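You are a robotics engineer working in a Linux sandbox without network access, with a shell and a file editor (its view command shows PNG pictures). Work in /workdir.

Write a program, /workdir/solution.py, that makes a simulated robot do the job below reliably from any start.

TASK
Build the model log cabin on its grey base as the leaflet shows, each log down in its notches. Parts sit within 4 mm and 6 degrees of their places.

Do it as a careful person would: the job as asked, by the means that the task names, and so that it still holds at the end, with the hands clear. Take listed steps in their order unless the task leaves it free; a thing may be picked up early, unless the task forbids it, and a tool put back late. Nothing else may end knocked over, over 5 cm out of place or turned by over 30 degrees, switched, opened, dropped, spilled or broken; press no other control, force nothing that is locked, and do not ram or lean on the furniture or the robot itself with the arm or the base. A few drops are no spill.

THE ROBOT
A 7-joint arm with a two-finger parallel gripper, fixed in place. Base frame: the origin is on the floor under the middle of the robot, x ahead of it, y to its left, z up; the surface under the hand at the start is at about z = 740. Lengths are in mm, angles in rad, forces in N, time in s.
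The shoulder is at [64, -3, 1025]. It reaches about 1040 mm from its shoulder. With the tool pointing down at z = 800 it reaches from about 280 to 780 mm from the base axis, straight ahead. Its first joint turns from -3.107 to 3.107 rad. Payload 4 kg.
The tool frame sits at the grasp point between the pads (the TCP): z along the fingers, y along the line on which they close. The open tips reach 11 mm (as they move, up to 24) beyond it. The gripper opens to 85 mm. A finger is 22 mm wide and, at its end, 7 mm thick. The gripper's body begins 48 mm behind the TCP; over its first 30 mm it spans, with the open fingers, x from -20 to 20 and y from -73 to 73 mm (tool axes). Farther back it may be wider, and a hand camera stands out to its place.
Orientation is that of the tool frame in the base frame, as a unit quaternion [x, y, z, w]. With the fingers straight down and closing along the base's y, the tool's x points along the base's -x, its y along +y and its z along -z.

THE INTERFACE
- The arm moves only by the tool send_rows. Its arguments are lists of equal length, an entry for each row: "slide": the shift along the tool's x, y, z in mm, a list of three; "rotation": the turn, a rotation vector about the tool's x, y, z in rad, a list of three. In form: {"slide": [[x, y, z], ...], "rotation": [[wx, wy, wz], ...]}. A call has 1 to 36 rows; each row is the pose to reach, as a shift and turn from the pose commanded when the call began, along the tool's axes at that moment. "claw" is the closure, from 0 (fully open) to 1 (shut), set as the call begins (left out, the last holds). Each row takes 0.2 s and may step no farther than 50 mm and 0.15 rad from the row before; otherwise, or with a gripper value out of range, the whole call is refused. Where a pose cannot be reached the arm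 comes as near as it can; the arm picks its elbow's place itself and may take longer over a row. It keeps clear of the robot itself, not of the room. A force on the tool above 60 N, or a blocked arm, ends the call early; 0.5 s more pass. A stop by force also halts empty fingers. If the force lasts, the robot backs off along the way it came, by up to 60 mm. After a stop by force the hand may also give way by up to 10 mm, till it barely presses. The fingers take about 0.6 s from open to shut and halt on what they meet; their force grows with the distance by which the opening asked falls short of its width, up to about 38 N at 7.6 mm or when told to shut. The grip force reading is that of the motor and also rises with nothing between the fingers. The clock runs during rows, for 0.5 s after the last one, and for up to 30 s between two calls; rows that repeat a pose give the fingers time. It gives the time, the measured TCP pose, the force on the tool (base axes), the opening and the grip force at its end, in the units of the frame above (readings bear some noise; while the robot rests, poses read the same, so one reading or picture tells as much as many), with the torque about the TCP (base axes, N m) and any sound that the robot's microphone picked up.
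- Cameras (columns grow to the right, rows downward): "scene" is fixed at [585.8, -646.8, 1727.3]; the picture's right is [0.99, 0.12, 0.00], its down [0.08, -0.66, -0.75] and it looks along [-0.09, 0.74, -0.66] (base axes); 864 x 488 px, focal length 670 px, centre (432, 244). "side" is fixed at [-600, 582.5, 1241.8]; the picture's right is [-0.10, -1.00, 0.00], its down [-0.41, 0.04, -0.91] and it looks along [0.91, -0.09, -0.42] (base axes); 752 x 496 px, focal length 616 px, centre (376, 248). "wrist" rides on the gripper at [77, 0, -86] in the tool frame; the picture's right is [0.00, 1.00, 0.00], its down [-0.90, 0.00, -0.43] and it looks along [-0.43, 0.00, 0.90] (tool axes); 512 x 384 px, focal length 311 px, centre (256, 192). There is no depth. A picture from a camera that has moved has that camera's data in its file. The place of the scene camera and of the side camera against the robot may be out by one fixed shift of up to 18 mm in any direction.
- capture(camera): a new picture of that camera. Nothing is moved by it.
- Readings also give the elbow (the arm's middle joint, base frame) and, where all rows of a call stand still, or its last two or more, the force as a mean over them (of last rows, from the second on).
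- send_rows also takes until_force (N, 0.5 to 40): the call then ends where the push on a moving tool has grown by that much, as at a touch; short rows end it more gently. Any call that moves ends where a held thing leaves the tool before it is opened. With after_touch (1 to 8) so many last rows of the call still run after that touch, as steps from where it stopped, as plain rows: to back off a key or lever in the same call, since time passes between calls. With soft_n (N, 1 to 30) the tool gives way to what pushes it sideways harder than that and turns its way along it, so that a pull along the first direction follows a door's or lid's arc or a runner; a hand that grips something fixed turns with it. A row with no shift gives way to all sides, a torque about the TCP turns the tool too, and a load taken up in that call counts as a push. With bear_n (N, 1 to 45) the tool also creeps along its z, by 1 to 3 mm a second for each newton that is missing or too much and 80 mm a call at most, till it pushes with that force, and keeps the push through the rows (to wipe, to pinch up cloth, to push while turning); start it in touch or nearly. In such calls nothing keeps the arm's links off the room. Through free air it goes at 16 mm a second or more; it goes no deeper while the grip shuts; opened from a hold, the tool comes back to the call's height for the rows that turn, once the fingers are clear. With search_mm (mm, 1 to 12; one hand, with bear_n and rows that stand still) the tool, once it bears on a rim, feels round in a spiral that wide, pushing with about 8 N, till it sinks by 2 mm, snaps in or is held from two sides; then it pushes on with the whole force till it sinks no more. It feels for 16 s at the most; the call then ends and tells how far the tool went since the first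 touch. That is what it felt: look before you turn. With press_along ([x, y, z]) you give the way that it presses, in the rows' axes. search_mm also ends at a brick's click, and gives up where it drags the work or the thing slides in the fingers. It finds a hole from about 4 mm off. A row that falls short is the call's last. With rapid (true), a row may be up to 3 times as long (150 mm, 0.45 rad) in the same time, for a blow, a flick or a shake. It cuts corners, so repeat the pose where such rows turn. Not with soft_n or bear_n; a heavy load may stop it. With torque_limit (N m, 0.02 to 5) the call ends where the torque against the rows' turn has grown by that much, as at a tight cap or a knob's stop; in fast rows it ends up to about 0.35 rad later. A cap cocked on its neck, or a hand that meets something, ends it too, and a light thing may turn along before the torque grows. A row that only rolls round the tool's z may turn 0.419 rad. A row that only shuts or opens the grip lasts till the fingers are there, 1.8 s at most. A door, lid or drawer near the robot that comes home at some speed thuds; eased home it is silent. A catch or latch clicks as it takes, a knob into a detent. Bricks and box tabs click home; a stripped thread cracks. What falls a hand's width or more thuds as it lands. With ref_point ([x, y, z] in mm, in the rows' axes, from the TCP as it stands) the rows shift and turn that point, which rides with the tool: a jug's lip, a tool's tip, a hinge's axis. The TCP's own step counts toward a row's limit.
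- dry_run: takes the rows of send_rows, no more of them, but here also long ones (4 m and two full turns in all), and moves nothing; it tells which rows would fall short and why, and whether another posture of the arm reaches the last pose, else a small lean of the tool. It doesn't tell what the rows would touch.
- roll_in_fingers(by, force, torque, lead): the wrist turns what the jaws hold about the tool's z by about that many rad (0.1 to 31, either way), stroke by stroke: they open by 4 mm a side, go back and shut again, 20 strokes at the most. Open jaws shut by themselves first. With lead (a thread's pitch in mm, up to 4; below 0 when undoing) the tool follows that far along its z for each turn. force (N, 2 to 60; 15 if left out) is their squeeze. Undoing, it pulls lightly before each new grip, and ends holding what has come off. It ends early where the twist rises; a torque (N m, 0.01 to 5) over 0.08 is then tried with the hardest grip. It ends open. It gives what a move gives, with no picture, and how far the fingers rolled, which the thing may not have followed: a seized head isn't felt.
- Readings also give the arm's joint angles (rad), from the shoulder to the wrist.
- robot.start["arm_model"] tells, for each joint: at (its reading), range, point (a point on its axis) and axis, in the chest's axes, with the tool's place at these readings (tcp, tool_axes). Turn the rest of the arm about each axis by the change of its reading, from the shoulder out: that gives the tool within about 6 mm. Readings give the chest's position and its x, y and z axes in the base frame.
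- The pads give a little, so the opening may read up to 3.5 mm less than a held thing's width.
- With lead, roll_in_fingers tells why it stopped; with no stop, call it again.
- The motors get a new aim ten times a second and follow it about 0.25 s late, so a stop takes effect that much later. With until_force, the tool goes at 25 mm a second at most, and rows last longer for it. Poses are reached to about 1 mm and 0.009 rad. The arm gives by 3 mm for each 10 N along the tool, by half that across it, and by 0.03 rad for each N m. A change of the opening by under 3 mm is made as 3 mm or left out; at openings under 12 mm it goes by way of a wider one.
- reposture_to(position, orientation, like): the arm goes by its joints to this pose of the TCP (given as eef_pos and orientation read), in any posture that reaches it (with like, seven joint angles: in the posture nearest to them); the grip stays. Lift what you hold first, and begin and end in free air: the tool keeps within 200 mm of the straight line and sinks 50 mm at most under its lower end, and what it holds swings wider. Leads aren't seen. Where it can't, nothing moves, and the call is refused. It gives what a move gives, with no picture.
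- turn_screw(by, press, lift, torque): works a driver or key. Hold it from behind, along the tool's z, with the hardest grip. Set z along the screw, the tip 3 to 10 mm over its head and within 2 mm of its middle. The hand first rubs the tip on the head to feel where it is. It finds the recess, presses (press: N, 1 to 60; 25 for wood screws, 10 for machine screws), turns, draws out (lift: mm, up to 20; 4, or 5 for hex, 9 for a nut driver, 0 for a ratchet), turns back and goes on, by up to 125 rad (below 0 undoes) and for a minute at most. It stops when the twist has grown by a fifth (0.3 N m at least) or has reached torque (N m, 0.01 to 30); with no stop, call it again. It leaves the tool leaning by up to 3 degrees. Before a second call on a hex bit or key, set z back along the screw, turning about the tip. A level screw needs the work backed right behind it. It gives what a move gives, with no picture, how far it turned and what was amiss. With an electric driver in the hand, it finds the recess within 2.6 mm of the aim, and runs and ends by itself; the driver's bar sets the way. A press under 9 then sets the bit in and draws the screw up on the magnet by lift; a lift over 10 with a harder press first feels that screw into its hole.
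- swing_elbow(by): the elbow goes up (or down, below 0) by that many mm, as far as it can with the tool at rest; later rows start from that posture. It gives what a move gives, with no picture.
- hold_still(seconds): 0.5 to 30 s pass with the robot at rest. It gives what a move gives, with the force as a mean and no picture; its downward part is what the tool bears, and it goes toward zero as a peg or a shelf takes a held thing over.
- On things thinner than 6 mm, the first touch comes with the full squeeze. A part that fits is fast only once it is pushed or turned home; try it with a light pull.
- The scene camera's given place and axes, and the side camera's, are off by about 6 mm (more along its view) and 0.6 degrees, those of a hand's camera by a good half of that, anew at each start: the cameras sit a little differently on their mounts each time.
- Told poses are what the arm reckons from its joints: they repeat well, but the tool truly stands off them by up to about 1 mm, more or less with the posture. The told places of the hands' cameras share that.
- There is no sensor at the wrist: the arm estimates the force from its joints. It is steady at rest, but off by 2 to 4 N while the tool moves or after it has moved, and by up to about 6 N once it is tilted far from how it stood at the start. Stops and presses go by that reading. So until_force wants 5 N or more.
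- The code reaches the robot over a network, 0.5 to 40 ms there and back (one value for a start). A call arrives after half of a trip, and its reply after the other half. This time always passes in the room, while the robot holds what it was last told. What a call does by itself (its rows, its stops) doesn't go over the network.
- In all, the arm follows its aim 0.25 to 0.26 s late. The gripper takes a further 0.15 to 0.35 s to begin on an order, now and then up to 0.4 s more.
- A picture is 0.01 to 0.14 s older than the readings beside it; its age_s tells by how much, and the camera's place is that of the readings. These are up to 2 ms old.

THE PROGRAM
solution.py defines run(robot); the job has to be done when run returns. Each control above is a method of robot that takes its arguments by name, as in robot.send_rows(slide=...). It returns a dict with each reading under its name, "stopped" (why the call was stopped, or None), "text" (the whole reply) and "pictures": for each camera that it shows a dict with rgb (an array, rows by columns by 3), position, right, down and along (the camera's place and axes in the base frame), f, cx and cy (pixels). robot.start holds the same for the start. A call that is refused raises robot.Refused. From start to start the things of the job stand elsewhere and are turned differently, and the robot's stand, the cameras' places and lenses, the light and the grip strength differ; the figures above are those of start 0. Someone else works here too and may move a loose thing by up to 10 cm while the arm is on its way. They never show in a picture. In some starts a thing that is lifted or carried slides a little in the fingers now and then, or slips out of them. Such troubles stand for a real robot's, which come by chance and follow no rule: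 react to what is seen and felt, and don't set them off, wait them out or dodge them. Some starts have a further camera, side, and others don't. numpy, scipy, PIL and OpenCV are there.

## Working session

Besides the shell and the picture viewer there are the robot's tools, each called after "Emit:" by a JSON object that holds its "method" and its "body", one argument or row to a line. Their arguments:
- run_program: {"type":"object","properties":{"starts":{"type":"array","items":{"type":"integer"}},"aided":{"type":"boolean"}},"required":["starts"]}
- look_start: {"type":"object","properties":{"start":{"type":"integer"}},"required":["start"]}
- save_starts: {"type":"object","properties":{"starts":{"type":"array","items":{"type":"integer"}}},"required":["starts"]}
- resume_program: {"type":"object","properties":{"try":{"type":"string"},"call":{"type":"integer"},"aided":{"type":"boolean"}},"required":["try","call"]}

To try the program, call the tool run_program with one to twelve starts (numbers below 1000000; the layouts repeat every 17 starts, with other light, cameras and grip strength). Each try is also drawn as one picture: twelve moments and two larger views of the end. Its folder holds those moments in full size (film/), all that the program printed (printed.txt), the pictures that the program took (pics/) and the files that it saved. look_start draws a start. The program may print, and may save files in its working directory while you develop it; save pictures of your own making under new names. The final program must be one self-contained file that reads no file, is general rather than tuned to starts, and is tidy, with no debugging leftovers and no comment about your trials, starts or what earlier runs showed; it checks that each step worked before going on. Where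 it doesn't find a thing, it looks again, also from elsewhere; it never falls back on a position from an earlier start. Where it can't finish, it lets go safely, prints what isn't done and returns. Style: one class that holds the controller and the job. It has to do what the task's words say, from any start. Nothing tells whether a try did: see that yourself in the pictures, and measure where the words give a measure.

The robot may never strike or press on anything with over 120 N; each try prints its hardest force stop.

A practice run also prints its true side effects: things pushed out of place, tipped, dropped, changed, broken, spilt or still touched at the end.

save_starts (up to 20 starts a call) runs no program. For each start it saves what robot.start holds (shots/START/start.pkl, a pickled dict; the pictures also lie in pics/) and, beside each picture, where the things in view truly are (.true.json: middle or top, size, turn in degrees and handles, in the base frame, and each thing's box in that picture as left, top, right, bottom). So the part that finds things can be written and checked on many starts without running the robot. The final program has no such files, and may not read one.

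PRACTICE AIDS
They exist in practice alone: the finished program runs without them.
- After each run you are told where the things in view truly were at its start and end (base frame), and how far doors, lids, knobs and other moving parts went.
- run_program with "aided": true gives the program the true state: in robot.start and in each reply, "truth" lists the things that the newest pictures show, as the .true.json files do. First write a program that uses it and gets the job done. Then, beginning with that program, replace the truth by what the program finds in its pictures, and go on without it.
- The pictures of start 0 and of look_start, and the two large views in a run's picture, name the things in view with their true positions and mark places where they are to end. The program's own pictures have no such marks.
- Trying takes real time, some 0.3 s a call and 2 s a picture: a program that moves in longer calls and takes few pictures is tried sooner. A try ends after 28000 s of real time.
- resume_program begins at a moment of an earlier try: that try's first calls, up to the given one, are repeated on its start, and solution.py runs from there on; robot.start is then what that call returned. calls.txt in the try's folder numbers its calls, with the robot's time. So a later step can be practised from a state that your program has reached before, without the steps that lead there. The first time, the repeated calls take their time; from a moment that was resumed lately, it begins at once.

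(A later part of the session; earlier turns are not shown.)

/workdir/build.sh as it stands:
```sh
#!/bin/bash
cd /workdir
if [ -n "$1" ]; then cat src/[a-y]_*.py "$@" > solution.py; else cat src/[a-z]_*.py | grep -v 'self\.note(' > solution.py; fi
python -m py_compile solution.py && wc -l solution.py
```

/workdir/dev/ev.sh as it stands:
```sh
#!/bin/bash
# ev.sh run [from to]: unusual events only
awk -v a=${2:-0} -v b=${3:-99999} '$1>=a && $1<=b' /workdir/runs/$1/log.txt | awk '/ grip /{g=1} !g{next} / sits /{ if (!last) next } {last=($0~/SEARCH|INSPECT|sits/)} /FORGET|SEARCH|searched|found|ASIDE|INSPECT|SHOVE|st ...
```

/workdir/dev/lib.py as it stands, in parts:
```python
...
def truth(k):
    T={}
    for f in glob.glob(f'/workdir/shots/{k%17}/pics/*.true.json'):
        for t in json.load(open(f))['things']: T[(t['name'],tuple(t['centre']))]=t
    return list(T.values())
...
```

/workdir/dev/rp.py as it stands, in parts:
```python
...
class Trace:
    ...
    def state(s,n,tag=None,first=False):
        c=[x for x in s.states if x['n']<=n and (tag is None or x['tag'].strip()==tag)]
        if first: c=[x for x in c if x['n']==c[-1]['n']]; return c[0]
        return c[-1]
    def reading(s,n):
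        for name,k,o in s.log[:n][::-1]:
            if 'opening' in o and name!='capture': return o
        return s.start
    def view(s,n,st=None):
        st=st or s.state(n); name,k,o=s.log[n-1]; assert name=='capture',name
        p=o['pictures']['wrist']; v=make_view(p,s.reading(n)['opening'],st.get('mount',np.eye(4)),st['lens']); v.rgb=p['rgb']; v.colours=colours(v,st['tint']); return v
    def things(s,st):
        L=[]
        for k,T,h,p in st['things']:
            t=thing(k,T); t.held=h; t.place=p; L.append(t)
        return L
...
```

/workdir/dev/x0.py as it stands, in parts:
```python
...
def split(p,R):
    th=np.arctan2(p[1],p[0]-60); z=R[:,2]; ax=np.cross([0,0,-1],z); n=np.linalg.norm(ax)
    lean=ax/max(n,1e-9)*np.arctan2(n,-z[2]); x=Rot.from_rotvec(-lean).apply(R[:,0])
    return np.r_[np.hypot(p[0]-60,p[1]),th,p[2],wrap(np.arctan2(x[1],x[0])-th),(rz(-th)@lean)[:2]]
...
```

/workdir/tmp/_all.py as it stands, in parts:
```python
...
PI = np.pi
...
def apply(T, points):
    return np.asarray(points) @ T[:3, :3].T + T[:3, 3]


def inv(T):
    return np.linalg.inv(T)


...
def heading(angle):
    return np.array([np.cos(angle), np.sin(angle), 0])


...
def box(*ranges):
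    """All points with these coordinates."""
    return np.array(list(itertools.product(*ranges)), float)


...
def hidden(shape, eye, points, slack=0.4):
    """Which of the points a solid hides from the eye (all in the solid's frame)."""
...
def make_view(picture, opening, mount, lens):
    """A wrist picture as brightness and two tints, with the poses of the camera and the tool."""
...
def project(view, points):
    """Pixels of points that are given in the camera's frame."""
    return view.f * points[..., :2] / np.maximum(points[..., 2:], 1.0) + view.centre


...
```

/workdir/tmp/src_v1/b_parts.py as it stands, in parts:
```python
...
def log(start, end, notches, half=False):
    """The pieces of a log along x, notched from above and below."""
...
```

Emit:
{"method": "run_program", "body": {
  "starts": [140,142,144,145,147,148,149,151],
  "aided": true
}}

```text
start 140: the program ran to its end; ended at 726 s after 411 calls; force stops 0; side effects: none; picture: runs/031_start140/film.png
truly, at the start (base frame, mm): cabin base middle [724.0, 124.0, 752.0], turned 95.0 degrees; cabin door middle [551.0, 136.0, 767.0], turned -121.0 degrees; cross log middle [504.0, 276.0, 751.0], turned -3.0 degrees; cross log middle [582.0, 340.0, 751.0], turned -172.0 degrees; long log middle [451.0, -186.0, 751.0], turned -91.0 degrees; short log middle [455.0, -351.0, 751.0], turned 111.0 degrees; short log middle [566.0, -411.0, 751.0], turned -147.0 degrees; cross log middle [568.0, 417.0, 751.0], turned 22.0 degrees; cross log middle [579.0, 620.0, 751.0], turned -175.0 degrees; long log middle [526.0, -186.0, 751.0], turned -85.0 degrees; short log middle [750.0, -283.0, 751.0], turned -130.0 degrees; short log middle [558.0, -334.0, 751.0], turned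 1.0 degrees; cross log middle [488.0, 495.0, 751.0], turned 2.0 degrees; cross log middle [640.0, 562.0, 751.0], turned -2.0 degrees; long log middle [600.0, -161.0, 751.0], turned -87.0 degrees; long log middle [667.0, -372.0, 751.0], turned 88.0 degrees
truly, at the end (base frame, mm): cabin base middle [724.0, 124.0, 752.0], turned 95.0 degrees; cabin door middle [765.0, 128.0, 781.0], turned -85.0 degrees; cross log middle [724.0, 54.0, 765.0], turned 5.0 degrees; cross log middle [712.0, 193.0, 765.0], turned -175.0 degrees; long log middle [670.0, 119.0, 798.0], turned 95.0 degrees; short log middle [760.0, 187.0, 776.0], turned 95.0 degrees; short log middle [770.0, 68.0, 798.0], turned -85.0 degrees; cross log middle [724.0, 53.0, 787.0], turned 5.0 degrees; cross log middle [712.0, 193.0, 809.0], turned -175.0 degrees; long log middle [670.0, 119.0, 776.0], turned 95.0 degrees; short log middle [761.0, 187.0, 798.0], turned 95.0 degrees; short log middle [771.0, 69.0, 776.0], turned -85.0 degrees; cross log middle [712.0, 193.0, 787.0], turned 6.0 degrees; cross log middle [724.0, 53.0, 809.0], turned 5.0 degrees; long log middle [670.0, 118.0, 820.0], turned 95.0 degrees; long log middle [766.0, 127.0, 820.0], turned -85.0 degrees
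The cabin is built.

start 142: the program ran to its end; ended at 662 s after 389 calls; force stops 0; side effects: none; picture: runs/031_start142/film.png
truly, at the start (base frame, mm): cabin base middle [482.0, 495.0, 752.0], turned 134.0 degrees; cabin door middle [337.0, 282.0, 767.0], turned -40.0 degrees; cross log middle [333.0, 379.0, 751.0], turned 36.0 degrees; cross log middle [260.0, 449.0, 751.0], turned 14.0 degrees; long log middle [497.0, 72.0, 751.0], turned -49.0 degrees; short log middle [686.0, -9.0, 751.0], turned 28.0 degrees; short log middle [860.0, 121.0, 751.0], turned -167.0 degrees; cross log middle [158.0, 482.0, 751.0], turned 59.0 degrees; cross log middle [166.0, 570.0, 751.0], turned 47.0 degrees; long log middle [559.0, 149.0, 751.0], turned -37.0 degrees; short log middle [776.0, 192.0, 751.0], turned 33.0 degrees; short log middle [498.0, 293.0, 751.0], turned -129.0 degrees; cross log middle [110.0, 603.0, 751.0], turned 38.0 degrees; cross log middle [64.0, 713.0, 751.0], turned 51.0 degrees; long log middle [744.0, 372.0, 751.0], turned 138.0 degrees; long log middle [621.0, 183.0, 751.0], turned -45.0 degrees
truly, at the end (base frame, mm): cabin base middle [482.0, 495.0, 752.0], turned 134.0 degrees; cabin door middle [513.0, 523.0, 781.0], turned 134.0 degrees; cross log middle [527.0, 441.0, 765.0], turned 44.0 degrees; cross log middle [430.0, 541.0, 765.0], turned 44.0 degrees; long log middle [513.0, 524.0, 820.0], turned 134.0 degrees; short log middle [472.0, 567.0, 798.0], turned 134.0 degrees; short log middle [554.0, 481.0, 798.0], turned -47.0 degrees; cross log middle [527.0, 440.0, 787.0], turned 44.0 degrees; cross log middle [430.0, 541.0, 787.0], turned 43.0 degrees; long log middle [443.0, 458.0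, 798.0], turned 134.0 degrees; short log middle [472.0, 566.0, 776.0], turned 134.0 degrees; short log middle [554.0, 481.0, 776.0], turned -46.0 degrees; cross log middle [527.0, 440.0, 809.0], turned 44.0 degrees; cross log middle [430.0, 541.0, 809.0], turned 44.0 degrees; long log middle [444.0, 457.0, 820.0], turned 134.0 degrees; long log middle [443.0, 458.0, 776.0], turned 134.0 degrees
The cabin is built.

start 144: the program ran to its end; ended at 682 s after 401 calls; force stops 0; side effects: none; picture: runs/031_start144/film.png
truly, at the start (base frame, mm): cabin base middle [562.0, 102.0, 752.0], turned -97.0 degrees; cabin door middle [426.0, -9.0, 767.0], turned -100.0 degrees; cross log middle [389.0, 210.0, 751.0], turned -63.0 degrees; cross log middle [438.0, 333.0, 751.0], turned 0.0 degrees; long log middle [380.0, -111.0, 751.0], turned -90.0 degrees; short log middle [375.0, -355.0, 751.0], turned -23.0 degrees; short log middle [566.0, -316.0, 751.0], turned 115.0 degrees; cross log middle [416.0, 382.0, 751.0], turned 3.0 degrees; cross log middle [410.0, 474.0, 751.0], turned -28.0 degrees; long log middle [422.0, -150.0, 751.0], turned -90.0 degrees; short log middle [468.0, -232.0, 751.0], turned -82.0 degrees; short log middle [726.0, 5.0, 751.0], turned -104.0 degrees; cross log middle [613.0, 528.0, 751.0], turned -34.0 degrees; cross log middle [483.0, 609.0, 751.0], turned 78.0 degrees; long log middle [577.0, -140.0, 751.0], turned -93.0 degrees; long log middle [524.0, -149.0, 751.0], turned -96.0 degrees
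truly, at the end (base frame, mm): cabin base middle [562.0, 102.0, 752.0], turned -97.0 degrees; cabin door middle [521.0, 107.0, 781.0], turned -96.0 degrees; cross log middle [576.0, 171.0, 765.0], turned 173.0 degrees; cross log middle [560.0, 32.0, 765.0], turned -7.0 degrees; long log middle [521.0, 107.0, 820.0], turned 83.0 degrees; short log middle [514.0, 48.0, 798.0], turned -97.0 degrees; short log middle [528.0, 167.0, 798.0], turned 83.0 degrees; cross log middle [577.0, 171.0, 787.0], turned -7.0 degrees; cross log middle [560.0, 32.0, 787.0], turned -7.0 degrees; long log middle [616.0, 96.0, 820.0], turned 83.0 degrees; short log middle [514.0, 48.0, 776.0], turned -97.0 degrees; short log middle [527.0, 166.0, 776.0], turned 84.0 degrees; cross log middle [561.0, 32.0, 809.0], turned -7.0 degrees; cross log middle [577.0, 171.0, 809.0], turned -7.0 degrees; long log middle [616.0, 96.0, 776.0], turned 83.0 degrees; long log middle [616.0, 96.0, 798.0], turned 83.0 degrees
The cabin is built.

start 145: the program ran to its end; ended at 723 s after 403 calls; force stops 0; side effects: none; picture: runs/031_start145/film.png
truly, at the start (base frame, mm): cabin base middle [514.0, 468.0, 752.0], turned -47.0 degrees; cabin door middle [356.0, 328.0, 767.0], turned -40.0 degrees; cross log middle [297.0, 476.0, 751.0], turned 48.0 degrees; cross log middle [222.0, 488.0, 751.0], turned 52.0 degrees; long log middle [511.0, 152.0, 751.0], turned -46.0 degrees; short log middle [653.0, -11.0, 751.0], turned -120.0 degrees; short log middle [769.0, -41.0, 751.0], turned 56.0 degrees; cross log middle [47.0, 738.0, 751.0], turned -147.0 degrees; cross log middle [234.0, 634.0, 751.0], turned 47.0 degrees; long log middle [565.0, 167.0, 751.0],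 turned -39.0 degrees; short log middle [807.0, 32.0, 751.0], turned -40.0 degrees; short log middle [882.0, 133.0, 751.0], turned 28.0 degrees; cross log middle [192.0, 664.0, 751.0], turned 46.0 degrees; cross log middle [118.0, 658.0, 751.0], turned 45.0 degrees; long log middle [603.0, 209.0, 751.0], turned -44.0 degrees; long log middle [647.0, 229.0, 751.0], turned -46.0 degrees
truly, at the end (base frame, mm): cabin base middle [514.0, 468.0, 752.0], turned -47.0 degrees; cabin door middle [483.0, 440.0, 781.0], turned 133.0 degrees; cross log middle [471.0, 524.0, 765.0], turned 43.0 degrees; cross log middle [566.0, 421.0, 765.0], turned 43.0 degrees; long log middle [554.0, 505.0, 820.0], turned 132.0 degrees; short log middle [443.0, 483.0, 776.0], turned 133.0 degrees; short log middle [524.0, 397.0, 798.0], turned -48.0 degrees; cross log middle [566.0, 421.0, 809.0], turned -138.0 degrees; cross log middle [471.0, 524.0, 787.0], turned 43.0 degrees; long log middle [484.0, 440.0, 820.0], turned 132.0 degrees; short log middle [443.0, 483.0, 798.0], turned 133.0 degrees; short log middle [524.0, 396.0, 776.0], turned -47.0 degrees; cross log middle [566.0, 422.0, 787.0], turned 43.0 degrees; cross log middle [471.0, 524.0, 809.0], turned 43.0 degrees; long log middle [554.0, 506.0, 798.0], turned -47.0 degrees; long log middle [554.0, 506.0, 776.0], turned 133.0 degrees
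The cabin is built.

start 147: the program ran to its end; ended at 754 s after 429 calls; force stops 0; side effects: none; picture: runs/031_start147/film.png
truly, at the start (base frame, mm): cabin base middle [636.0, 86.0, 752.0], turned -83.0 degrees; cabin door middle [484.0, -55.0, 767.0], turned -101.0 degrees; cross log middle [549.0, 267.0, 751.0], turned 0.0 degrees; cross log middle [494.0, 332.0, 751.0], turned 3.0 degrees; long log middle [376.0, -193.0, 751.0], turned 88.0 degrees; short log middle [541.0, -339.0, 751.0], turned 75.0 degrees; short log middle [802.0, -207.0, 751.0], turned 50.0 degrees; cross log middle [493.0, 395.0, 751.0], turned 0.0 degrees; cross log middle [474.0, 442.0, 751.0], turned -6.0 degrees; long log middle [467.0, -204.0, 751.0], turned -83.0 degrees; short log middle [641.0, -387.0, 751.0], turned 110.0 degrees; short log middle [413.0, -394.0, 751.0], turned 104.0 degrees; cross log middle [465.0, 645.0, 751.0], turned 28.0 degrees; cross log middle [486.0, 530.0, 751.0], turned 25.0 degrees; long log middle [526.0, -150.0, 751.0], turned -90.0 degrees; long log middle [588.0, -183.0, 751.0], turned -93.0 degrees
truly, at the end (base frame, mm): cabin base middle [636.0, 86.0, 752.0], turned -83.0 degrees; cabin door middle [594.0, 82.0, 781.0], turned -84.0 degrees; cross log middle [634.0, 156.0, 765.0], turned 6.0 degrees; cross log middle [650.0, 17.0, 765.0], turned 6.0 degrees; long log middle [689.0, 91.0, 820.0], turned -83.0 degrees; short log middle [588.0, 140.0, 776.0], turned 97.0 degrees; short log middle [601.0, 22.0, 798.0], turned -84.0 degrees; cross log middle [634.0, 156.0, 787.0], turned 6.0 degrees; cross log middle [650.0, 17.0, 787.0], turned 6.0 degrees; long log middle [594.0, 80.0, 820.0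], turned 97.0 degrees; short log middle [601.0, 22.0, 776.0], turned -84.0 degrees; short log middle [587.0, 140.0, 798.0], turned 97.0 degrees; cross log middle [650.0, 16.0, 809.0], turned 6.0 degrees; cross log middle [634.0, 155.0, 809.0], turned 6.0 degrees; long log middle [689.0, 91.0, 776.0], turned 96.0 degrees; long log middle [690.0, 91.0, 798.0], turned 97.0 degrees
The cabin is built.

start 148: the program ran to its end; ended at 673 s after 398 calls; force stops 0; side effects: none; picture: runs/031_start148/film.png
truly, at the start (base frame, mm): cabin base middle [509.0, 446.0, 752.0], turned -47.0 degrees; cabin door middle [435.0, 332.0, 767.0], turned -61.0 degrees; cross log middle [299.0, 485.0, 751.0], turned 41.0 degrees; cross log middle [275.0, 534.0, 751.0], turned 41.0 degrees; long log middle [545.0, 118.0, 751.0], turned -45.0 degrees; short log middle [654.0, 8.0, 751.0], turned -59.0 degrees; short log middle [761.0, 88.0, 751.0], turned -150.0 degrees; cross log middle [222.0, 558.0, 751.0], turned 47.0 degrees; cross log middle [162.0, 570.0, 751.0], turned 45.0 degrees; long log middle [575.0, 168.0, 751.0], turned -43.0 degrees; short log middle [763.0, 12.0, 751.0], turned 34.0 degrees; short log middle [737.0, 414.0, 751.0], turned 5.0 degrees; cross log middle [134.0, 639.0, 751.0], turned 51.0 degrees; cross log middle [77.0, 659.0, 751.0], turned -134.0 degrees; long log middle [633.0, 197.0, 751.0], turned -36.0 degrees; long log middle [698.0, 240.0, 751.0], turned 139.0 degrees
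truly, at the end (base frame, mm): cabin base middle [509.0, 446.0, 752.0], turned -47.0 degrees; cabin door middle [479.0, 418.0, 781.0], turned -46.0 degrees; cross log middle [466.0, 501.0, 765.0], turned 43.0 degrees; cross log middle [562.0, 398.0, 765.0], turned 43.0 degrees; long log middle [549.0, 481.0, 820.0], turned 133.0 degrees; short log middle [438.0, 460.0, 798.0], turned 133.0 degrees; short log middle [519.0, 373.0, 776.0], turned -47.0 degrees; cross log middle [465.0, 500.0, 787.0], turned 43.0 degrees; cross log middle [561.0, 398.0, 787.0], turned 43.0 degrees; long log middle [479.0, 416.0, 820.0], turned 133.0 degrees; short log middle [520.0, 373.0, 798.0], turned -47.0 degrees; short log middle [437.0, 460.0, 776.0], turned 133.0 degrees; cross log middle [466.0, 499.0, 809.0], turned 43.0 degrees; cross log middle [562.0, 397.0, 809.0], turned -137.0 degrees; long log middle [548.0, 481.0, 798.0], turned 133.0 degrees; long log middle [548.0, 482.0, 776.0], turned -47.0 degrees
The cabin is built.

start 149: the program ran to its end; ended at 697 s after 398 calls; force stops 0; side effects: none; picture: runs/031_start149/film.png
truly, at the start (base frame, mm): cabin base middle [477.0, 425.0, 752.0], turned -50.0 degrees; cabin door middle [381.0, 233.0, 767.0], turned -56.0 degrees; cross log middle [253.0, 423.0, 751.0], turned 45.0 degrees; cross log middle [204.0, 451.0, 751.0], turned 53.0 degrees; long log middle [494.0, 117.0, 751.0], turned -46.0 degrees; short log middle [637.0, 9.0, 751.0], turned 97.0 degrees; short log middle [894.0, 92.0, 751.0], turned 139.0 degrees; cross log middle [196.0, 514.0, 751.0], turned 44.0 degrees; cross log middle [141.0, 534.0, 751.0], turned 44.0 degrees; long log middle [536.0, 132.0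, 751.0], turned -45.0 degrees; short log middle [663.0, -110.0, 751.0], turned -55.0 degrees; short log middle [790.0, -63.0, 751.0], turned -2.0 degrees; cross log middle [77.0, 624.0, 751.0], turned -165.0 degrees; cross log middle [-5.0, 692.0, 751.0], turned 41.0 degrees; long log middle [580.0, 196.0, 751.0], turned -40.0 degrees; long log middle [679.0, 215.0, 751.0], turned 119.0 degrees
truly, at the end (base frame, mm): cabin base middle [477.0, 425.0, 752.0], turned -50.0 degrees; cabin door middle [445.0, 399.0, 781.0], turned -50.0 degrees; cross log middle [436.0, 483.0, 765.0], turned 40.0 degrees; cross log middle [527.0, 376.0, 765.0], turned 40.0 degrees; long log middle [519.0, 460.0, 820.0], turned 130.0 degrees; short log middle [406.0, 444.0, 776.0], turned 130.0 degrees; short log middle [484.0, 352.0, 798.0], turned -50.0 degrees; cross log middle [436.0, 482.0, 787.0], turned 40.0 degrees; cross log middle [527.0, 375.0, 787.0], turned 40.0 degrees; long log middle [445.0, 398.0, 820.0], turned 130.0 degrees; short log middle [483.0, 353.0, 776.0], turned -50.0 degrees; short log middle [407.0, 443.0, 798.0], turned 130.0 degrees; cross log middle [437.0, 482.0, 809.0], turned -140.0 degrees; cross log middle [528.0, 375.0, 809.0], turned 40.0 degrees; long log middle [519.0, 460.0, 776.0], turned 130.0 degrees; long log middle [519.0, 460.0, 798.0], turned -50.0 degrees
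The cabin is built.

start 151: the program ran to its end; ended at 679 s after 400 calls; force stops 0; side effects: none; picture: runs/031_start151/film.png
truly, at the start (base frame, mm): cabin base middle [601.0, 27.0, 752.0], turned 173.0 degrees; cabin door middle [407.0, -11.0, 767.0], turned -100.0 degrees; cross log middle [406.0, 206.0, 751.0], turned -10.0 degrees; cross log middle [476.0, 283.0, 751.0], turned -2.0 degrees; long log middle [378.0, -246.0, 751.0], turned -87.0 degrees; short log middle [383.0, -421.0, 751.0], turned 54.0 degrees; short log middle [569.0, -328.0, 751.0], turned 147.0 degrees; cross log middle [396.0, 348.0, 751.0], turned -7.0 degrees; cross log middle [618.0, 453.0, 751.0], turned 2.0 degrees; long log middle [435.0, -200.0, 751.0], turned -90.0 degrees; short log middle [323.0, -220.0, 751.0], turned -89.0 degrees; short log middle [559.0, -410.0, 751.0], turned 141.0 degrees; cross log middle [487.0, 563.0, 751.0], turned -169.0 degrees; cross log middle [429.0, 482.0, 751.0], turned 165.0 degrees; long log middle [483.0, -214.0, 751.0], turned -87.0 degrees; long log middle [753.0, -332.0, 751.0], turned -6.0 degrees
truly, at the end (base frame, mm): cabin base middle [601.0, 27.0, 752.0], turned 173.0 degrees; cabin door middle [607.0, 68.0, 781.0], turned 173.0 degrees; cross log middle [670.0, 12.0, 765.0], turned 83.0 degrees; cross log middle [531.0, 29.0, 765.0], turned 83.0 degrees; long log middle [606.0, 67.0, 820.0], turned -7.0 degrees; short log middle [665.0, 60.0, 798.0], turned -8.0 degrees; short log middle [548.0, 75.0, 776.0], turned 173.0 degrees; cross log middle [670.0, 11.0, 787.0], turned 83.0 degrees; cross log middle [531.0, 29.0, 787.0], turned 83.0 degrees; long log middle [594.0, -27.0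, 798.0], turned -7.0 degrees; short log middle [665.0, 61.0, 776.0], turned -7.0 degrees; short log middle [547.0, 75.0, 798.0], turned 173.0 degrees; cross log middle [530.0, 29.0, 809.0], turned -97.0 degrees; cross log middle [669.0, 11.0, 809.0], turned -97.0 degrees; long log middle [594.0, -27.0, 776.0], turned -7.0 degrees; long log middle [594.0, -28.0, 820.0], turned -7.0 degrees
The cabin is built.
```

```bash
cd /workdir/dev; for r in 140 142 144 145 147 148 149 151; do echo "== $r"; W=90 ./ev.sh 031_start$r | grep -v -E "searched|SEARCH| end " | head -12; grep -A14 "grip chimney" ../runs/031_start$r/log.txt | grep -E " down|sits"; done; cat endpic.py; python endpic.py 031_start140 031_start142 031_start144 031_start145 031_start147 031_start148 031_start149 031_start151
```

```text
== 140
222 stop 33: the held thing left the to err [-11.82 -116.42 39.65 -0.04 0.03 0.03] F [-0.7
222 FORGET long log [555.14 96.1 787.48]
232 found long log 1.65 [532.11 78.68 751.3 ] [-0. -0. 1.]
268 down 1.1 0.0 0.42 0.44 2.36
407 693s  down 0.0 0.0 0.02 0.02 0.03
410 696s sits chimney 0.66 [ 0.36 -0.13 -0.19 -0.    1.35  0.2 ] 0.45
== 142
385 632s  down 0.0 0.0 0.01 0.01 0.07
388 638s sits chimney 0.67 [ 0.04  0.46 -0.11 -0.43 -0.41 -0.1 ] 0.27
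== 144
150 FORGET cross log [416.42 381.71 750.23]
159 found cross log 2.45 [389.16 285.38 750.51] [0.01 -0.03 1. ]
397 668s  down 0.0 0.0 0.21 0.2 0.22
400 671s sits chimney 0.69 [ 0.03 -0.06  0.39  3.22  0.35  0.11] 1.1
== 145
63 FORGET cross log [297.02 476.68 750.54]
72 found cross log 2.3 [343.15 547.45 750.56] [0. -0. 1.]
399 711s  down 0.0 0.0 -0.33 -0.36 -0.18
402 715s sits chimney 0.66 [ 0.22 -0.24 -0.14  1.56  0.05  0.16] 0.46
== 147
122 stop 6: the force on the tool chang err [2.14 -0.9 -6.77 0.16 -0.12 -0.08] F [0.0, -0.
125 FORGET short log [641.83 -388.88 757.47]
133 found short log 2.37 [642.94 -387.85 750.3 ] [-0.01 0.01 1. ]
385 stop 3: the held thing left the too err [0.04 0.23 0.38 -0.08 0.01 0.02] F [-0.3, -0.2
385 FORGET roof [699.4 485.26 775.36]
394 found roof 2.76 [701.47 482.01 740.46] [-0. -0. 1.]
425 708s  down 0.0 0.0 0.0 0.19 0.36
428 711s sits chimney 0.6 [-0.28  0.13 -0.16 -0.48 -1.46 -0.15] 0.53
== 148
232 down 1.1 0.0 4.39 4.39 4.62
237 down -1.1 0.0 0.0 -0.01 0.05
394 645s  down 0.0 0.0 -0.03 0.38 0.49
397 650s sits chimney 0.54 [ 0.52 -0.06 -0.17 -0.87  0.76 -0.69] 0.49
== 149
389 FORGET chimney [483.43 428.67 912.32]
386 678s  down 0.0 0.0 0.05 0.71 0.75
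389 682s sits chimney 0.64 [-0.57 -3.13 -0.9  -4.69  0.97  0.75] 2.05
397 693s sits chimney 0.73 [ 0.53  1.   -0.7   0.18  0.15 -0.24] 0.76
== 151
356 FORGET roof [730.89 293.48 739.99]
365 found roof 3.33 [824.36 291.85 740.5 ] [-0. -0. 1.]
396 673s  down 0.0 0.0 0.19 0.2 0.26
399 676s sits chimney 0.74 [-0.11  0.32 -0.17 -0.54 -0.37 -0.19] 0.34
import sys,cv2,numpy as np
ims=[]
for r in sys.argv[1:]:
    f=cv2.imread(f'/workdir/runs/{r}/film.png'); a=f[600:,693:1226].copy()
    cv2.putText(a,r,(5,390),0,.7,(0,255,255),2); ims.append(cv2.resize(a,None,fx=.8,fy=.8,interpolation=cv2.INTER_AREA))
while len(ims)%3: ims.append(ims[0]*0)
cv2.imwrite('/workdir/tmp/o.png',np.vstack([np.hstack(ims[i:i+3]) for i in range(0,len(ims),3)]))
```

View /workdir/tmp/o.png

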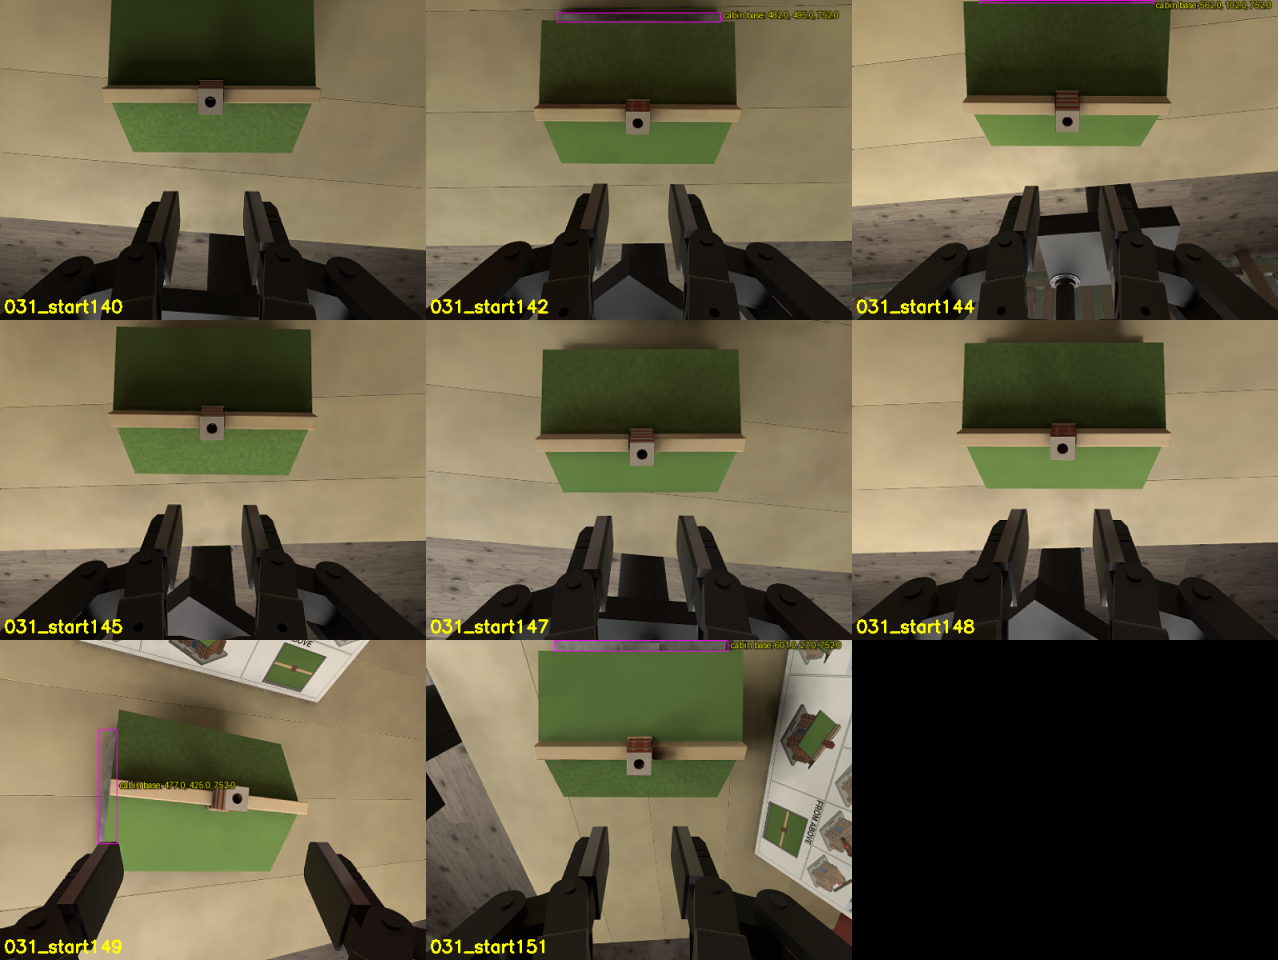

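```bash
cd /workdir/dev && awk '$1>=112 && $1<=126' ../runs/031_start147/log.txt | cut -c1-150; cat > t70.py <<'EOF'
from rp import *
ims=[]
for run in ['031_start140','031_start142','031_start144','031_start145','031_start147','031_start148','031_start149','031_start151','029_start122','029_start126']:
    t=Trace(run); st0=[s for s in t.states if s['tag']=='grip'][0]
    n=[i for i in range(st0['n']+1,st0['n']+8) if t.log[i-1][0]=='capture'][0]
    st=t.state(n); v=t.view(n,st); d=[x for x in t.things(st) if x.kind=='door'][0]
    c=project(v,apply(inv(v.eye),d.T[:3,3])).astype(int); k=int(run.split('start')[1])
    tr=[x for x in truth(k) if 'door' in x['name']][0]; side=np.sign((v.eye[:3,3]-d.T[:3,3])@heading(np.radians(tr['yaw'])+PI/2))
    im=cv2.resize(np.pad(v.rgb,((60,60),(60,60),(0,0)))[c[1]:c[1]+120,c[0]:c[0]+120],None,fx=2.5,fy=2.5,interpolation=cv2.INTER_CUBIC).copy()
    cv2.putText(im,f'{k} {side:+.0f}',(5,18),0,.6,(255,255,0),2); ims.append(im)
cv2.imwrite('/workdir/tmp/o.png',np.vstack([np.hstack(ims[i:i+5]) for i in (0,5)])[...,::-1])
EOF
python t70.py
```

```text
113 270s  cabin [-0.01 -0.17 -0.02 -0.01 -0.01 -0.  ] 0.53 547
113 270s sits short log 0.41 [-0.06 -0.55  0.01  1.78 -0.02  0.  ] 0.37
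113 271s grip short log True 0.69 0.0 32
119 276s    send None err [-0.1  -0.58 -0.04 -0.03  0.    0.  ] F [0.1, 0.3, 2.3] open 22.5
121 278s  held 0.18 [ 0.13  0.09  0.01 -0.02 -0.   -0.  ]
122 279s    send stopped in row 6: the force on the tool chang err [ 2.14 -0.9  -6.77  0.16 -0.12 -0.08] F [0.0, -0.6, 0.9] open 21.9
125 280s FORGET short log [ 641.83 -388.88  757.47]
```

View /workdir/tmp/o.png

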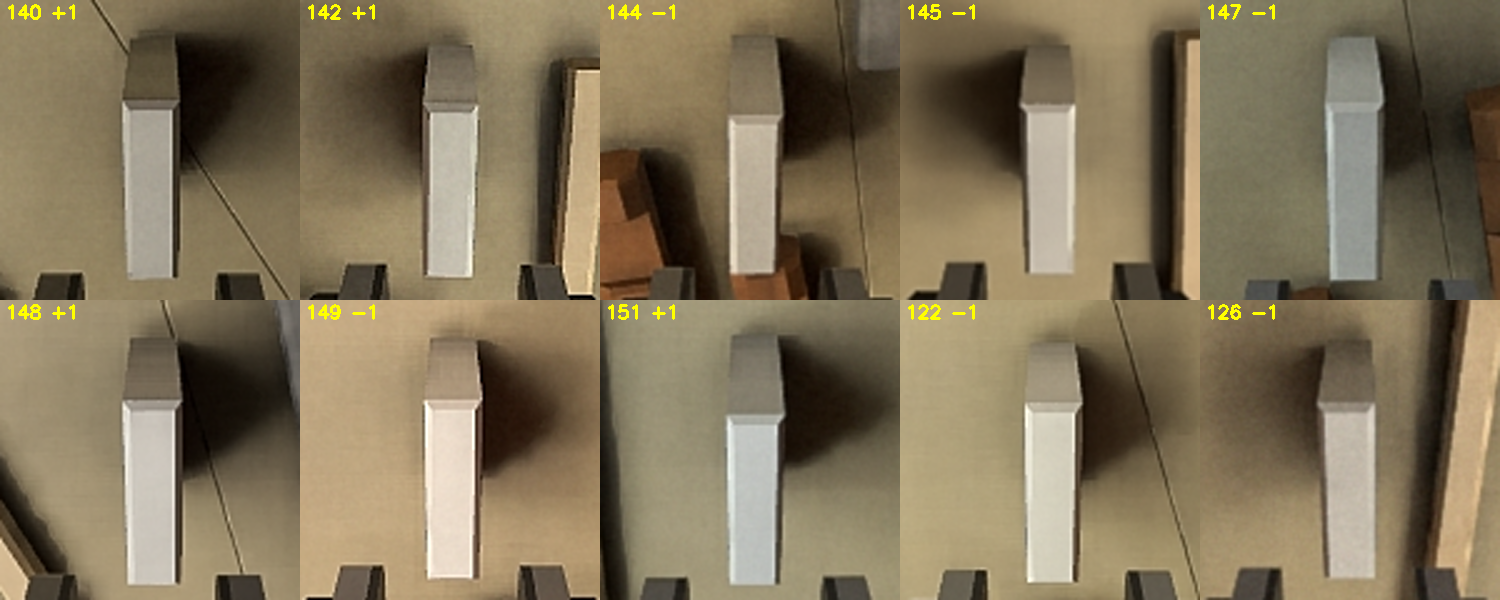

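```bash
cd /workdir/dev && cat > t71.py <<'EOF'
from rp import *
rows=[[],[]]
for run in ['031_start140','031_start142','031_start144','031_start145','031_start147','031_start151']:
    t=Trace(run); st0=[s for s in t.states if s['tag']=='grip'][0]; best={}
    for n in range(2,200):
        if t.log[n-1][0]!='capture' or 'wrist' not in t.log[n-1][2]['pictures']: continue
        st=t.state(max(n,st0['n'])); L=t.things(st); d=[x for x in L if x.kind=='door'][0]
        if d.held: continue
        p=t.log[n-1][2]['pictures']['wrist']; v=make_view(p,t.reading(n)['opening'],st['mount'],st['lens'])
        e=apply(inv(d.T),v.eye[:3,3]); s=int(e[1]>0); q=box((-22,22),(6*np.sign(e[1]),),(27,-27))[[0,2,3,1]]
        px=project(v,apply(inv(v.eye)@d.T,q))
        if (np.abs(px-v.centre)>v.centre).any() or not v.open[px[:,1].astype(int),px[:,0].astype(int)].all(): continue
        vis=1-np.mean([any(hidden(x.shape,apply(inv(x.T),v.eye[:3,3]),apply(inv(x.T)@d.T,pt[None]))[0] for x in L if x is not d) for pt in box((-15,0,15),(6.5*np.sign(e[1]),),(-15,0,15))])
        a=cv2.contourArea(px.astype(np.float32))*vis**3
        if a>best.get(s,(0,))[0]: best[s]=(a,p['rgb'],px)
    for s in (0,1):
        if s in best:
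            H=cv2.getPerspectiveTransform(best[s][2].astype(np.float32),np.float32([(20,20),(196,20),(196,236),(20,236)]))
            im=cv2.warpPerspective(best[s][1],H,(216,256),flags=cv2.INTER_CUBIC); im=np.clip(255*(im/200.)**.7,0,255).astype(np.uint8)
        else: im=np.zeros((256,216,3),np.uint8)
        rows[s].append(im)
cv2.imwrite('/workdir/tmp/o.png',np.vstack([np.hstack(r) for r in rows])[...,::-1])
EOF
python t71.py
```

```text
(no output)
```

View /workdir/tmp/o.png

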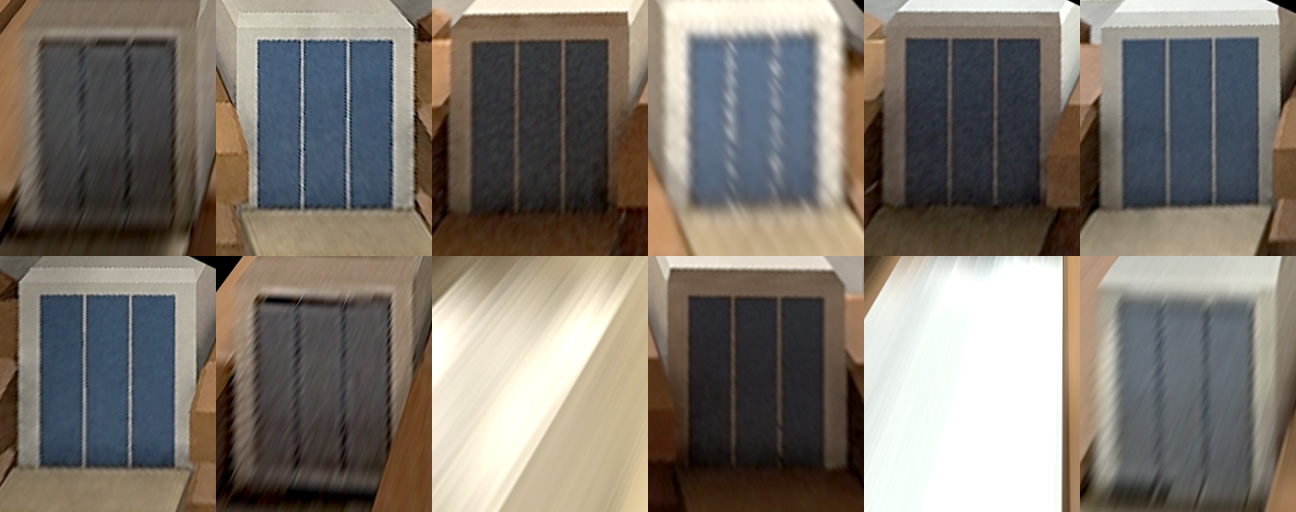

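```bash
cd /workdir && ./build.sh && awk 'length>120' solution.py; grep -n -i -E "note\(|open\(|pickle|truth|debug|start[0-9]|trial|print\(|^class |^import|^from" solution.py; python -m pyflakes solution.py 2>&1 | head; python - <<'EOF'
import ast,re
src=open('/workdir/solution.py').read(); tree=ast.parse(src)
names=[n.name for n in ast.walk(tree) if isinstance(n,ast.FunctionDef)]+[t.id for n in tree.body if isinstance(n,ast.Assign) for x in n.targets for t in ast.walk(x) if isinstance(t,ast.Name)]
print('unused:',[n for n in names if len(re.findall(r'\b'+n+r'\b',src))<2])
EOF
md5sum solution.py; cp solution.py tmp/final_v1.py
```

```text
1771 solution.py
7:import itertools
8:from contextlib import suppress
9:from functools import lru_cache
10:from types import SimpleNamespace as Record
12:import cv2
13:import numpy as np
14:from scipy.ndimage import minimum_filter1d
15:from scipy.optimize import least_squares
16:from scipy.spatial import ConvexHull, cKDTree
17:from scipy.spatial.transform import Rotation
854:class CabinBuilder:
1762:            print('The cabin is built.')
1765:            print(f'Not finished: {why}. Not in place: {", ".join(left)}.')
python3.13: No module named pyflakes
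unused: ['run', '__init__']
80d190f25dd8e21d859a671094143a26  solution.py
```

Emit:
{"method": "run_program", "body": {
  "starts": [204,222,240,258,276,294]
}}

```text
start 204: the program ran to its end; ended at 884 s after 490 calls; force stops 0; side effects: none; picture: runs/032_start204/film.png
truly, at the start (base frame, mm): cabin base middle [448.0, 519.0, 752.0], turned -45.0 degrees; cabin door middle [336.0, 424.0, 767.0], turned -39.0 degrees; cross log middle [216.0, 511.0, 751.0], turned -135.0 degrees; cross log middle [206.0, 590.0, 751.0], turned 42.0 degrees; long log middle [454.0, 205.0, 751.0], turned 125.0 degrees; short log middle [781.0, 212.0, 751.0], turned -148.0 degrees; short log middle [566.0, 262.0, 751.0], turned -11.0 degrees; cross log middle [120.0, 590.0, 751.0], turned -140.0 degrees; cross log middle [83.0, 635.0, 751.0], turned 44.0 degrees; long log middle [494.0, 251.0, 751.0], turned -44.0 degrees; short log middle [548.0, 118.0, 751.0], turned -136.0 degrees; short log middle [698.0, 160.0, 751.0], turned -76.0 degrees; cross log middle [71.0, 701.0, 751.0], turned 49.0 degrees; cross log middle [32.0, 822.0, 751.0], turned -110.0 degrees; long log middle [624.0, 372.0, 751.0], turned 136.0 degrees; long log middle [725.0, 69.0, 751.0], turned -145.0 degrees
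truly, at the end (base frame, mm): cabin base middle [448.0, 519.0, 752.0], turned -45.0 degrees; cabin door middle [419.0, 490.0, 781.0], turned -45.0 degrees; cross log middle [404.0, 573.0, 765.0], turned -135.0 degrees; cross log middle [503.0, 474.0, 765.0], turned 45.0 degrees; long log middle [419.0, 489.0, 820.0], turned -45.0 degrees; short log middle [462.0, 447.0, 798.0], turned -45.0 degrees; short log middle [377.0, 531.0, 776.0], turned 135.0 degrees; cross log middle [403.0, 573.0, 787.0], turned -135.0 degrees; cross log middle [502.0, 474.0, 787.0], turned 45.0 degrees; long log middle [487.0, 557.0, 798.0], turned -45.0 degrees; short log middle [461.0, 447.0, 776.0], turned -46.0 degrees; short log middle [377.0, 531.0, 798.0], turned 135.0 degrees; cross log middle [403.0, 572.0, 809.0], turned 46.0 degrees; cross log middle [503.0, 474.0, 809.0], turned -134.0 degrees; long log middle [487.0, 557.0, 776.0], turned -45.0 degrees; long log middle [487.0, 557.0, 820.0], turned 135.0 degrees
The cabin is built.

start 222: the program ran to its end; ended at 950 s after 538 calls; force stops 0; side effects: none; picture: runs/032_start222/film.png
truly, at the start (base frame, mm): cabin base middle [492.0, 355.0, 752.0], turned -39.0 degrees; cabin door middle [368.0, 245.0, 767.0], turned -73.0 degrees; cross log middle [216.0, 674.0, 751.0], turned 146.0 degrees; cross log middle [230.0, 354.0, 751.0], turned 67.0 degrees; long log middle [544.0, -34.0, 751.0], turned -52.0 degrees; short log middle [811.0, -115.0, 751.0], turned -153.0 degrees; short log middle [660.0, -115.0, 751.0], turned -159.0 degrees; cross log middle [176.0, 417.0, 751.0], turned 51.0 degrees; cross log middle [31.0, 640.0, 751.0], turned 176.0 degrees; long log middle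 [546.0, 51.0, 751.0], turned -45.0 degrees; short log middle [767.0, -38.0, 751.0], turned 53.0 degrees; short log middle [881.0, 6.0, 751.0], turned -13.0 degrees; cross log middle [127.0, 534.0, 751.0], turned 49.0 degrees; cross log middle [62.0, 543.0, 751.0], turned 45.0 degrees; long log middle [595.0, 87.0, 751.0], turned -43.0 degrees; long log middle [611.0, 134.0, 751.0], turned -43.0 degrees
truly, at the end (base frame, mm): cabin base middle [492.0, 355.0, 752.0], turned -39.0 degrees; cabin door middle [466.0, 322.0, 781.0], turned -39.0 degrees; cross log middle [550.0, 316.0, 787.0], turned 51.0 degrees; cross log middle [441.0, 403.0, 765.0], turned 51.0 degrees; long log middle [525.0, 398.0, 820.0], turned -39.0 degrees; short log middle [511.0, 285.0, 798.0], turned -39.0 degrees; short log middle [512.0, 285.0, 776.0], turned -39.0 degrees; cross log middle [550.0, 315.0, 765.0], turned 51.0 degrees; cross log middle [550.0, 316.0, 809.0], turned 51.0 degrees; long log middle [465.0, 322.0, 820.0], turned -39.0 degrees; short log middle [419.0, 359.0, 776.0], turned 141.0 degrees; short log middle [419.0, 360.0, 798.0], turned 141.0 degrees; cross log middle [441.0, 403.0, 787.0], turned 52.0 degrees; cross log middle [441.0, 404.0, 809.0], turned 51.0 degrees; long log middle [525.0, 397.0, 798.0], turned -39.0 degrees; long log middle [525.0, 397.0, 776.0], turned -39.0 degrees
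The cabin is built.

start 240: the program ran to its end; ended at 786 s after 453 calls; force stops 0; side effects: none; picture: runs/032_start240/film.png
truly, at the start (base frame, mm): cabin base middle [476.0, 360.0, 752.0], turned -36.0 degrees; cabin door middle [440.0, 175.0, 767.0], turned -72.0 degrees; cross log middle [216.0, 394.0, 751.0], turned -49.0 degrees; cross log middle [83.0, 380.0, 751.0], turned -47.0 degrees; long log middle [509.0, 5.0, 751.0], turned -57.0 degrees; short log middle [696.0, -146.0, 751.0], turned -140.0 degrees; short log middle [750.0, -31.0, 751.0], turned -159.0 degrees; cross log middle [358.0, 269.0, 751.0], turned 141.0 degrees; cross log middle [139.0, 488.0, 751.0], turned 39.0 degrees; long log middle [549.0, 58.0, 751.0], turned -39.0 degrees; short log middle [795.0, 119.0, 751.0], turned -164.0 degrees; short log middle [744.0, 258.0, 751.0], turned -40.0 degrees; cross log middle [80.0, 633.0, 751.0], turned 45.0 degrees; cross log middle [108.0, 560.0, 751.0], turned 38.0 degrees; long log middle [584.0, 89.0, 751.0], turned -45.0 degrees; long log middle [615.0, 140.0, 751.0], turned -34.0 degrees
truly, at the end (base frame, mm): cabin base middle [476.0, 360.0, 752.0], turned -36.0 degrees; cabin door middle [452.0, 327.0, 781.0], turned 144.0 degrees; cross log middle [536.0, 325.0, 765.0], turned -126.0 degrees; cross log middle [537.0, 325.0, 787.0], turned -126.0 degrees; long log middle [508.0, 405.0, 820.0], turned -36.0 degrees; short log middle [404.0, 362.0, 798.0], turned 144.0 degrees; short log middle [500.0, 292.0, 776.0], turned -36.0 degrees; cross log middle [423.0, 407.0, 765.0], turned -126.0 degrees; cross log middle [424.0, 407.0, 787.0], turned 54.0 degrees; long log middle [451.0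, 327.0, 820.0], turned -35.0 degrees; short log middle [404.0, 362.0, 776.0], turned 144.0 degrees; short log middle [500.0, 293.0, 798.0], turned -36.0 degrees; cross log middle [536.0, 325.0, 809.0], turned 54.0 degrees; cross log middle [423.0, 407.0, 809.0], turned 54.0 degrees; long log middle [508.0, 405.0, 798.0], turned -36.0 degrees; long log middle [508.0, 405.0, 776.0], turned -36.0 degrees
The cabin is built.

start 258: the program ran to its end; ended at 714 s after 413 calls; force stops 0; side effects: none; picture: runs/032_start258/film.png
truly, at the start (base frame, mm): cabin base middle [709.0, 25.0, 752.0], turned -4.0 degrees; cabin door middle [528.0, -94.0, 767.0], turned -108.0 degrees; cross log middle [529.0, 166.0, 751.0], turned 0.0 degrees; cross log middle [541.0, 226.0, 751.0], turned 174.0 degrees; long log middle [450.0, -279.0, 751.0], turned -88.0 degrees; short log middle [485.0, -441.0, 751.0], turned -57.0 degrees; short log middle [614.0, -470.0, 751.0], turned -108.0 degrees; cross log middle [550.0, 281.0, 751.0], turned -8.0 degrees; cross log middle [548.0, 358.0, 751.0], turned 168.0 degrees; long log middle [503.0, -252.0, 751.0], turned -91.0 degrees; short log middle [724.0, -321.0, 751.0], turned 99.0 degrees; short log middle [499.0, -569.0, 751.0], turned 174.0 degrees; cross log middle [486.0, 529.0, 751.0], turned -46.0 degrees; cross log middle [625.0, 523.0, 751.0], turned -114.0 degrees; long log middle [578.0, -298.0, 751.0], turned -90.0 degrees; long log middle [627.0, -274.0, 751.0], turned -86.0 degrees
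truly, at the end (base frame, mm): cabin base middle [709.0, 25.0, 752.0], turned -4.0 degrees; cabin door middle [705.0, -16.0, 781.0], turned 176.0 degrees; cross log middle [639.0, 36.0, 765.0], turned 86.0 degrees; cross log middle [779.0, 26.0, 765.0], turned -94.0 degrees; long log middle [712.0, 79.0, 820.0], turned -4.0 degrees; short log middle [765.0, -21.0, 798.0], turned -4.0 degrees; short log middle [765.0, -21.0, 776.0], turned -4.0 degrees; cross log middle [639.0, 36.0, 787.0], turned 86.0 degrees; cross log middle [779.0, 26.0, 787.0], turned 86.0 degrees; long log middle [712.0, 79.0, 798.0], turned -5.0 degrees; short log middle [646.0, -13.0, 776.0], turned 176.0 degrees; short log middle [646.0, -12.0, 798.0], turned 176.0 degrees; cross log middle [778.0, 26.0, 809.0], turned -94.0 degrees; cross log middle [639.0, 37.0, 809.0], turned -94.0 degrees; long log middle [705.0, -17.0, 820.0], turned -4.0 degrees; long log middle [712.0, 79.0, 776.0], turned -4.0 degrees
The cabin is built.

start 276: the program ran to its end; ended at 705 s after 406 calls; force stops 0; side effects: none; picture: runs/032_start276/film.png
truly, at the start (base frame, mm): cabin base middle [724.0, 124.0, 752.0], turned 95.0 degrees; cabin door middle [551.0, 136.0, 767.0], turned -121.0 degrees; cross log middle [504.0, 276.0, 751.0], turned -3.0 degrees; cross log middle [582.0, 340.0, 751.0], turned -172.0 degrees; long log middle [451.0, -186.0, 751.0], turned -91.0 degrees; short log middle [455.0, -351.0, 751.0], turned 111.0 degrees; short log middle [566.0, -411.0, 751.0], turned -147.0 degrees; cross log middle [568.0, 417.0, 751.0], turned 22.0 degrees; cross log middle [579.0, 620.0, 751.0], turned -175.0 degrees; long log middle [526.0, -186.0,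 751.0], turned -85.0 degrees; short log middle [750.0, -283.0, 751.0], turned -130.0 degrees; short log middle [558.0, -334.0, 751.0], turned 1.0 degrees; cross log middle [488.0, 495.0, 751.0], turned 2.0 degrees; cross log middle [640.0, 562.0, 751.0], turned -2.0 degrees; long log middle [600.0, -161.0, 751.0], turned -87.0 degrees; long log middle [667.0, -372.0, 751.0], turned 88.0 degrees
truly, at the end (base frame, mm): cabin base middle [724.0, 124.0, 752.0], turned 95.0 degrees; cabin door middle [765.0, 127.0, 781.0], turned 95.0 degrees; cross log middle [724.0, 54.0, 765.0], turned 5.0 degrees; cross log middle [712.0, 193.0, 765.0], turned -175.0 degrees; long log middle [671.0, 119.0, 798.0], turned 95.0 degrees; short log middle [761.0, 186.0, 776.0], turned 95.0 degrees; short log middle [772.0, 68.0, 798.0], turned -85.0 degrees; cross log middle [725.0, 53.0, 787.0], turned 5.0 degrees; cross log middle [712.0, 193.0, 809.0], turned -175.0 degrees; long log middle [671.0, 119.0, 776.0], turned 95.0 degrees; short log middle [761.0, 187.0, 798.0], turned 95.0 degrees; short log middle [771.0, 68.0, 776.0], turned -85.0 degrees; cross log middle [712.0, 193.0, 787.0], turned 5.0 degrees; cross log middle [725.0, 53.0, 809.0], turned 5.0 degrees; long log middle [766.0, 127.0, 820.0], turned 95.0 degrees; long log middle [671.0, 118.0, 820.0], turned 95.0 degrees
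The cabin is built.

start 294: the program ran to its end; ended at 706 s after 391 calls; force stops 0; side effects: none; picture: runs/032_start294/film.png
truly, at the start (base frame, mm): cabin base middle [437.0, 513.0, 752.0], turned 150.0 degrees; cabin door middle [357.0, 307.0, 767.0], turned -22.0 degrees; cross log middle [170.0, 488.0, 751.0], turned 48.0 degrees; cross log middle [138.0, 527.0, 751.0], turned 40.0 degrees; long log middle [445.0, 140.0, 751.0], turned -45.0 degrees; short log middle [853.0, 225.0, 751.0], turned 136.0 degrees; short log middle [659.0, -7.0, 751.0], turned 82.0 degrees; cross log middle [82.0, 563.0, 751.0], turned 47.0 degrees; cross log middle [70.0, 617.0, 751.0], turned 46.0 degrees; long log middle [475.0, 192.0, 751.0], turned -45.0 degrees; short log middle [698.0, 231.0, 751.0], turned -38.0 degrees; short log middle [562.0, 28.0, 751.0], turned -72.0 degrees; cross log middle [8.0, 645.0, 751.0], turned 33.0 degrees; cross log middle [-54.0, 760.0, 751.0], turned -25.0 degrees; long log middle [529.0, 231.0, 751.0], turned -48.0 degrees; long log middle [552.0, 269.0, 751.0], turned -45.0 degrees
truly, at the end (base frame, mm): cabin base middle [437.0, 513.0, 752.0], turned 150.0 degrees; cabin door middle [458.0, 549.0, 781.0], turned -30.0 degrees; cross log middle [495.0, 473.0, 765.0], turned 60.0 degrees; cross log middle [374.0, 543.0, 765.0], turned 59.0 degrees; long log middle [409.0, 467.0, 798.0], turned -31.0 degrees; short log middle [407.0, 580.0, 798.0], turned 149.0 degrees; short log middle [509.0, 520.0, 798.0], turned -30.0 degrees; cross log middle [494.0, 473.0, 787.0], turned 59.0 degrees; cross log middle [373.0, 544.0, 787.0], turned 59.0 degrees; long log middle [410.0, 467.0, 776.0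], turned -31.0 degrees; short log middle [510.0, 519.0, 776.0], turned -30.0 degrees; short log middle [407.0, 580.0, 776.0], turned 150.0 degrees; cross log middle [494.0, 473.0, 809.0], turned 60.0 degrees; cross log middle [373.0, 544.0, 809.0], turned -121.0 degrees; long log middle [458.0, 550.0, 820.0], turned -30.0 degrees; long log middle [410.0, 467.0, 820.0], turned -30.0 degrees
The cabin is built.
```

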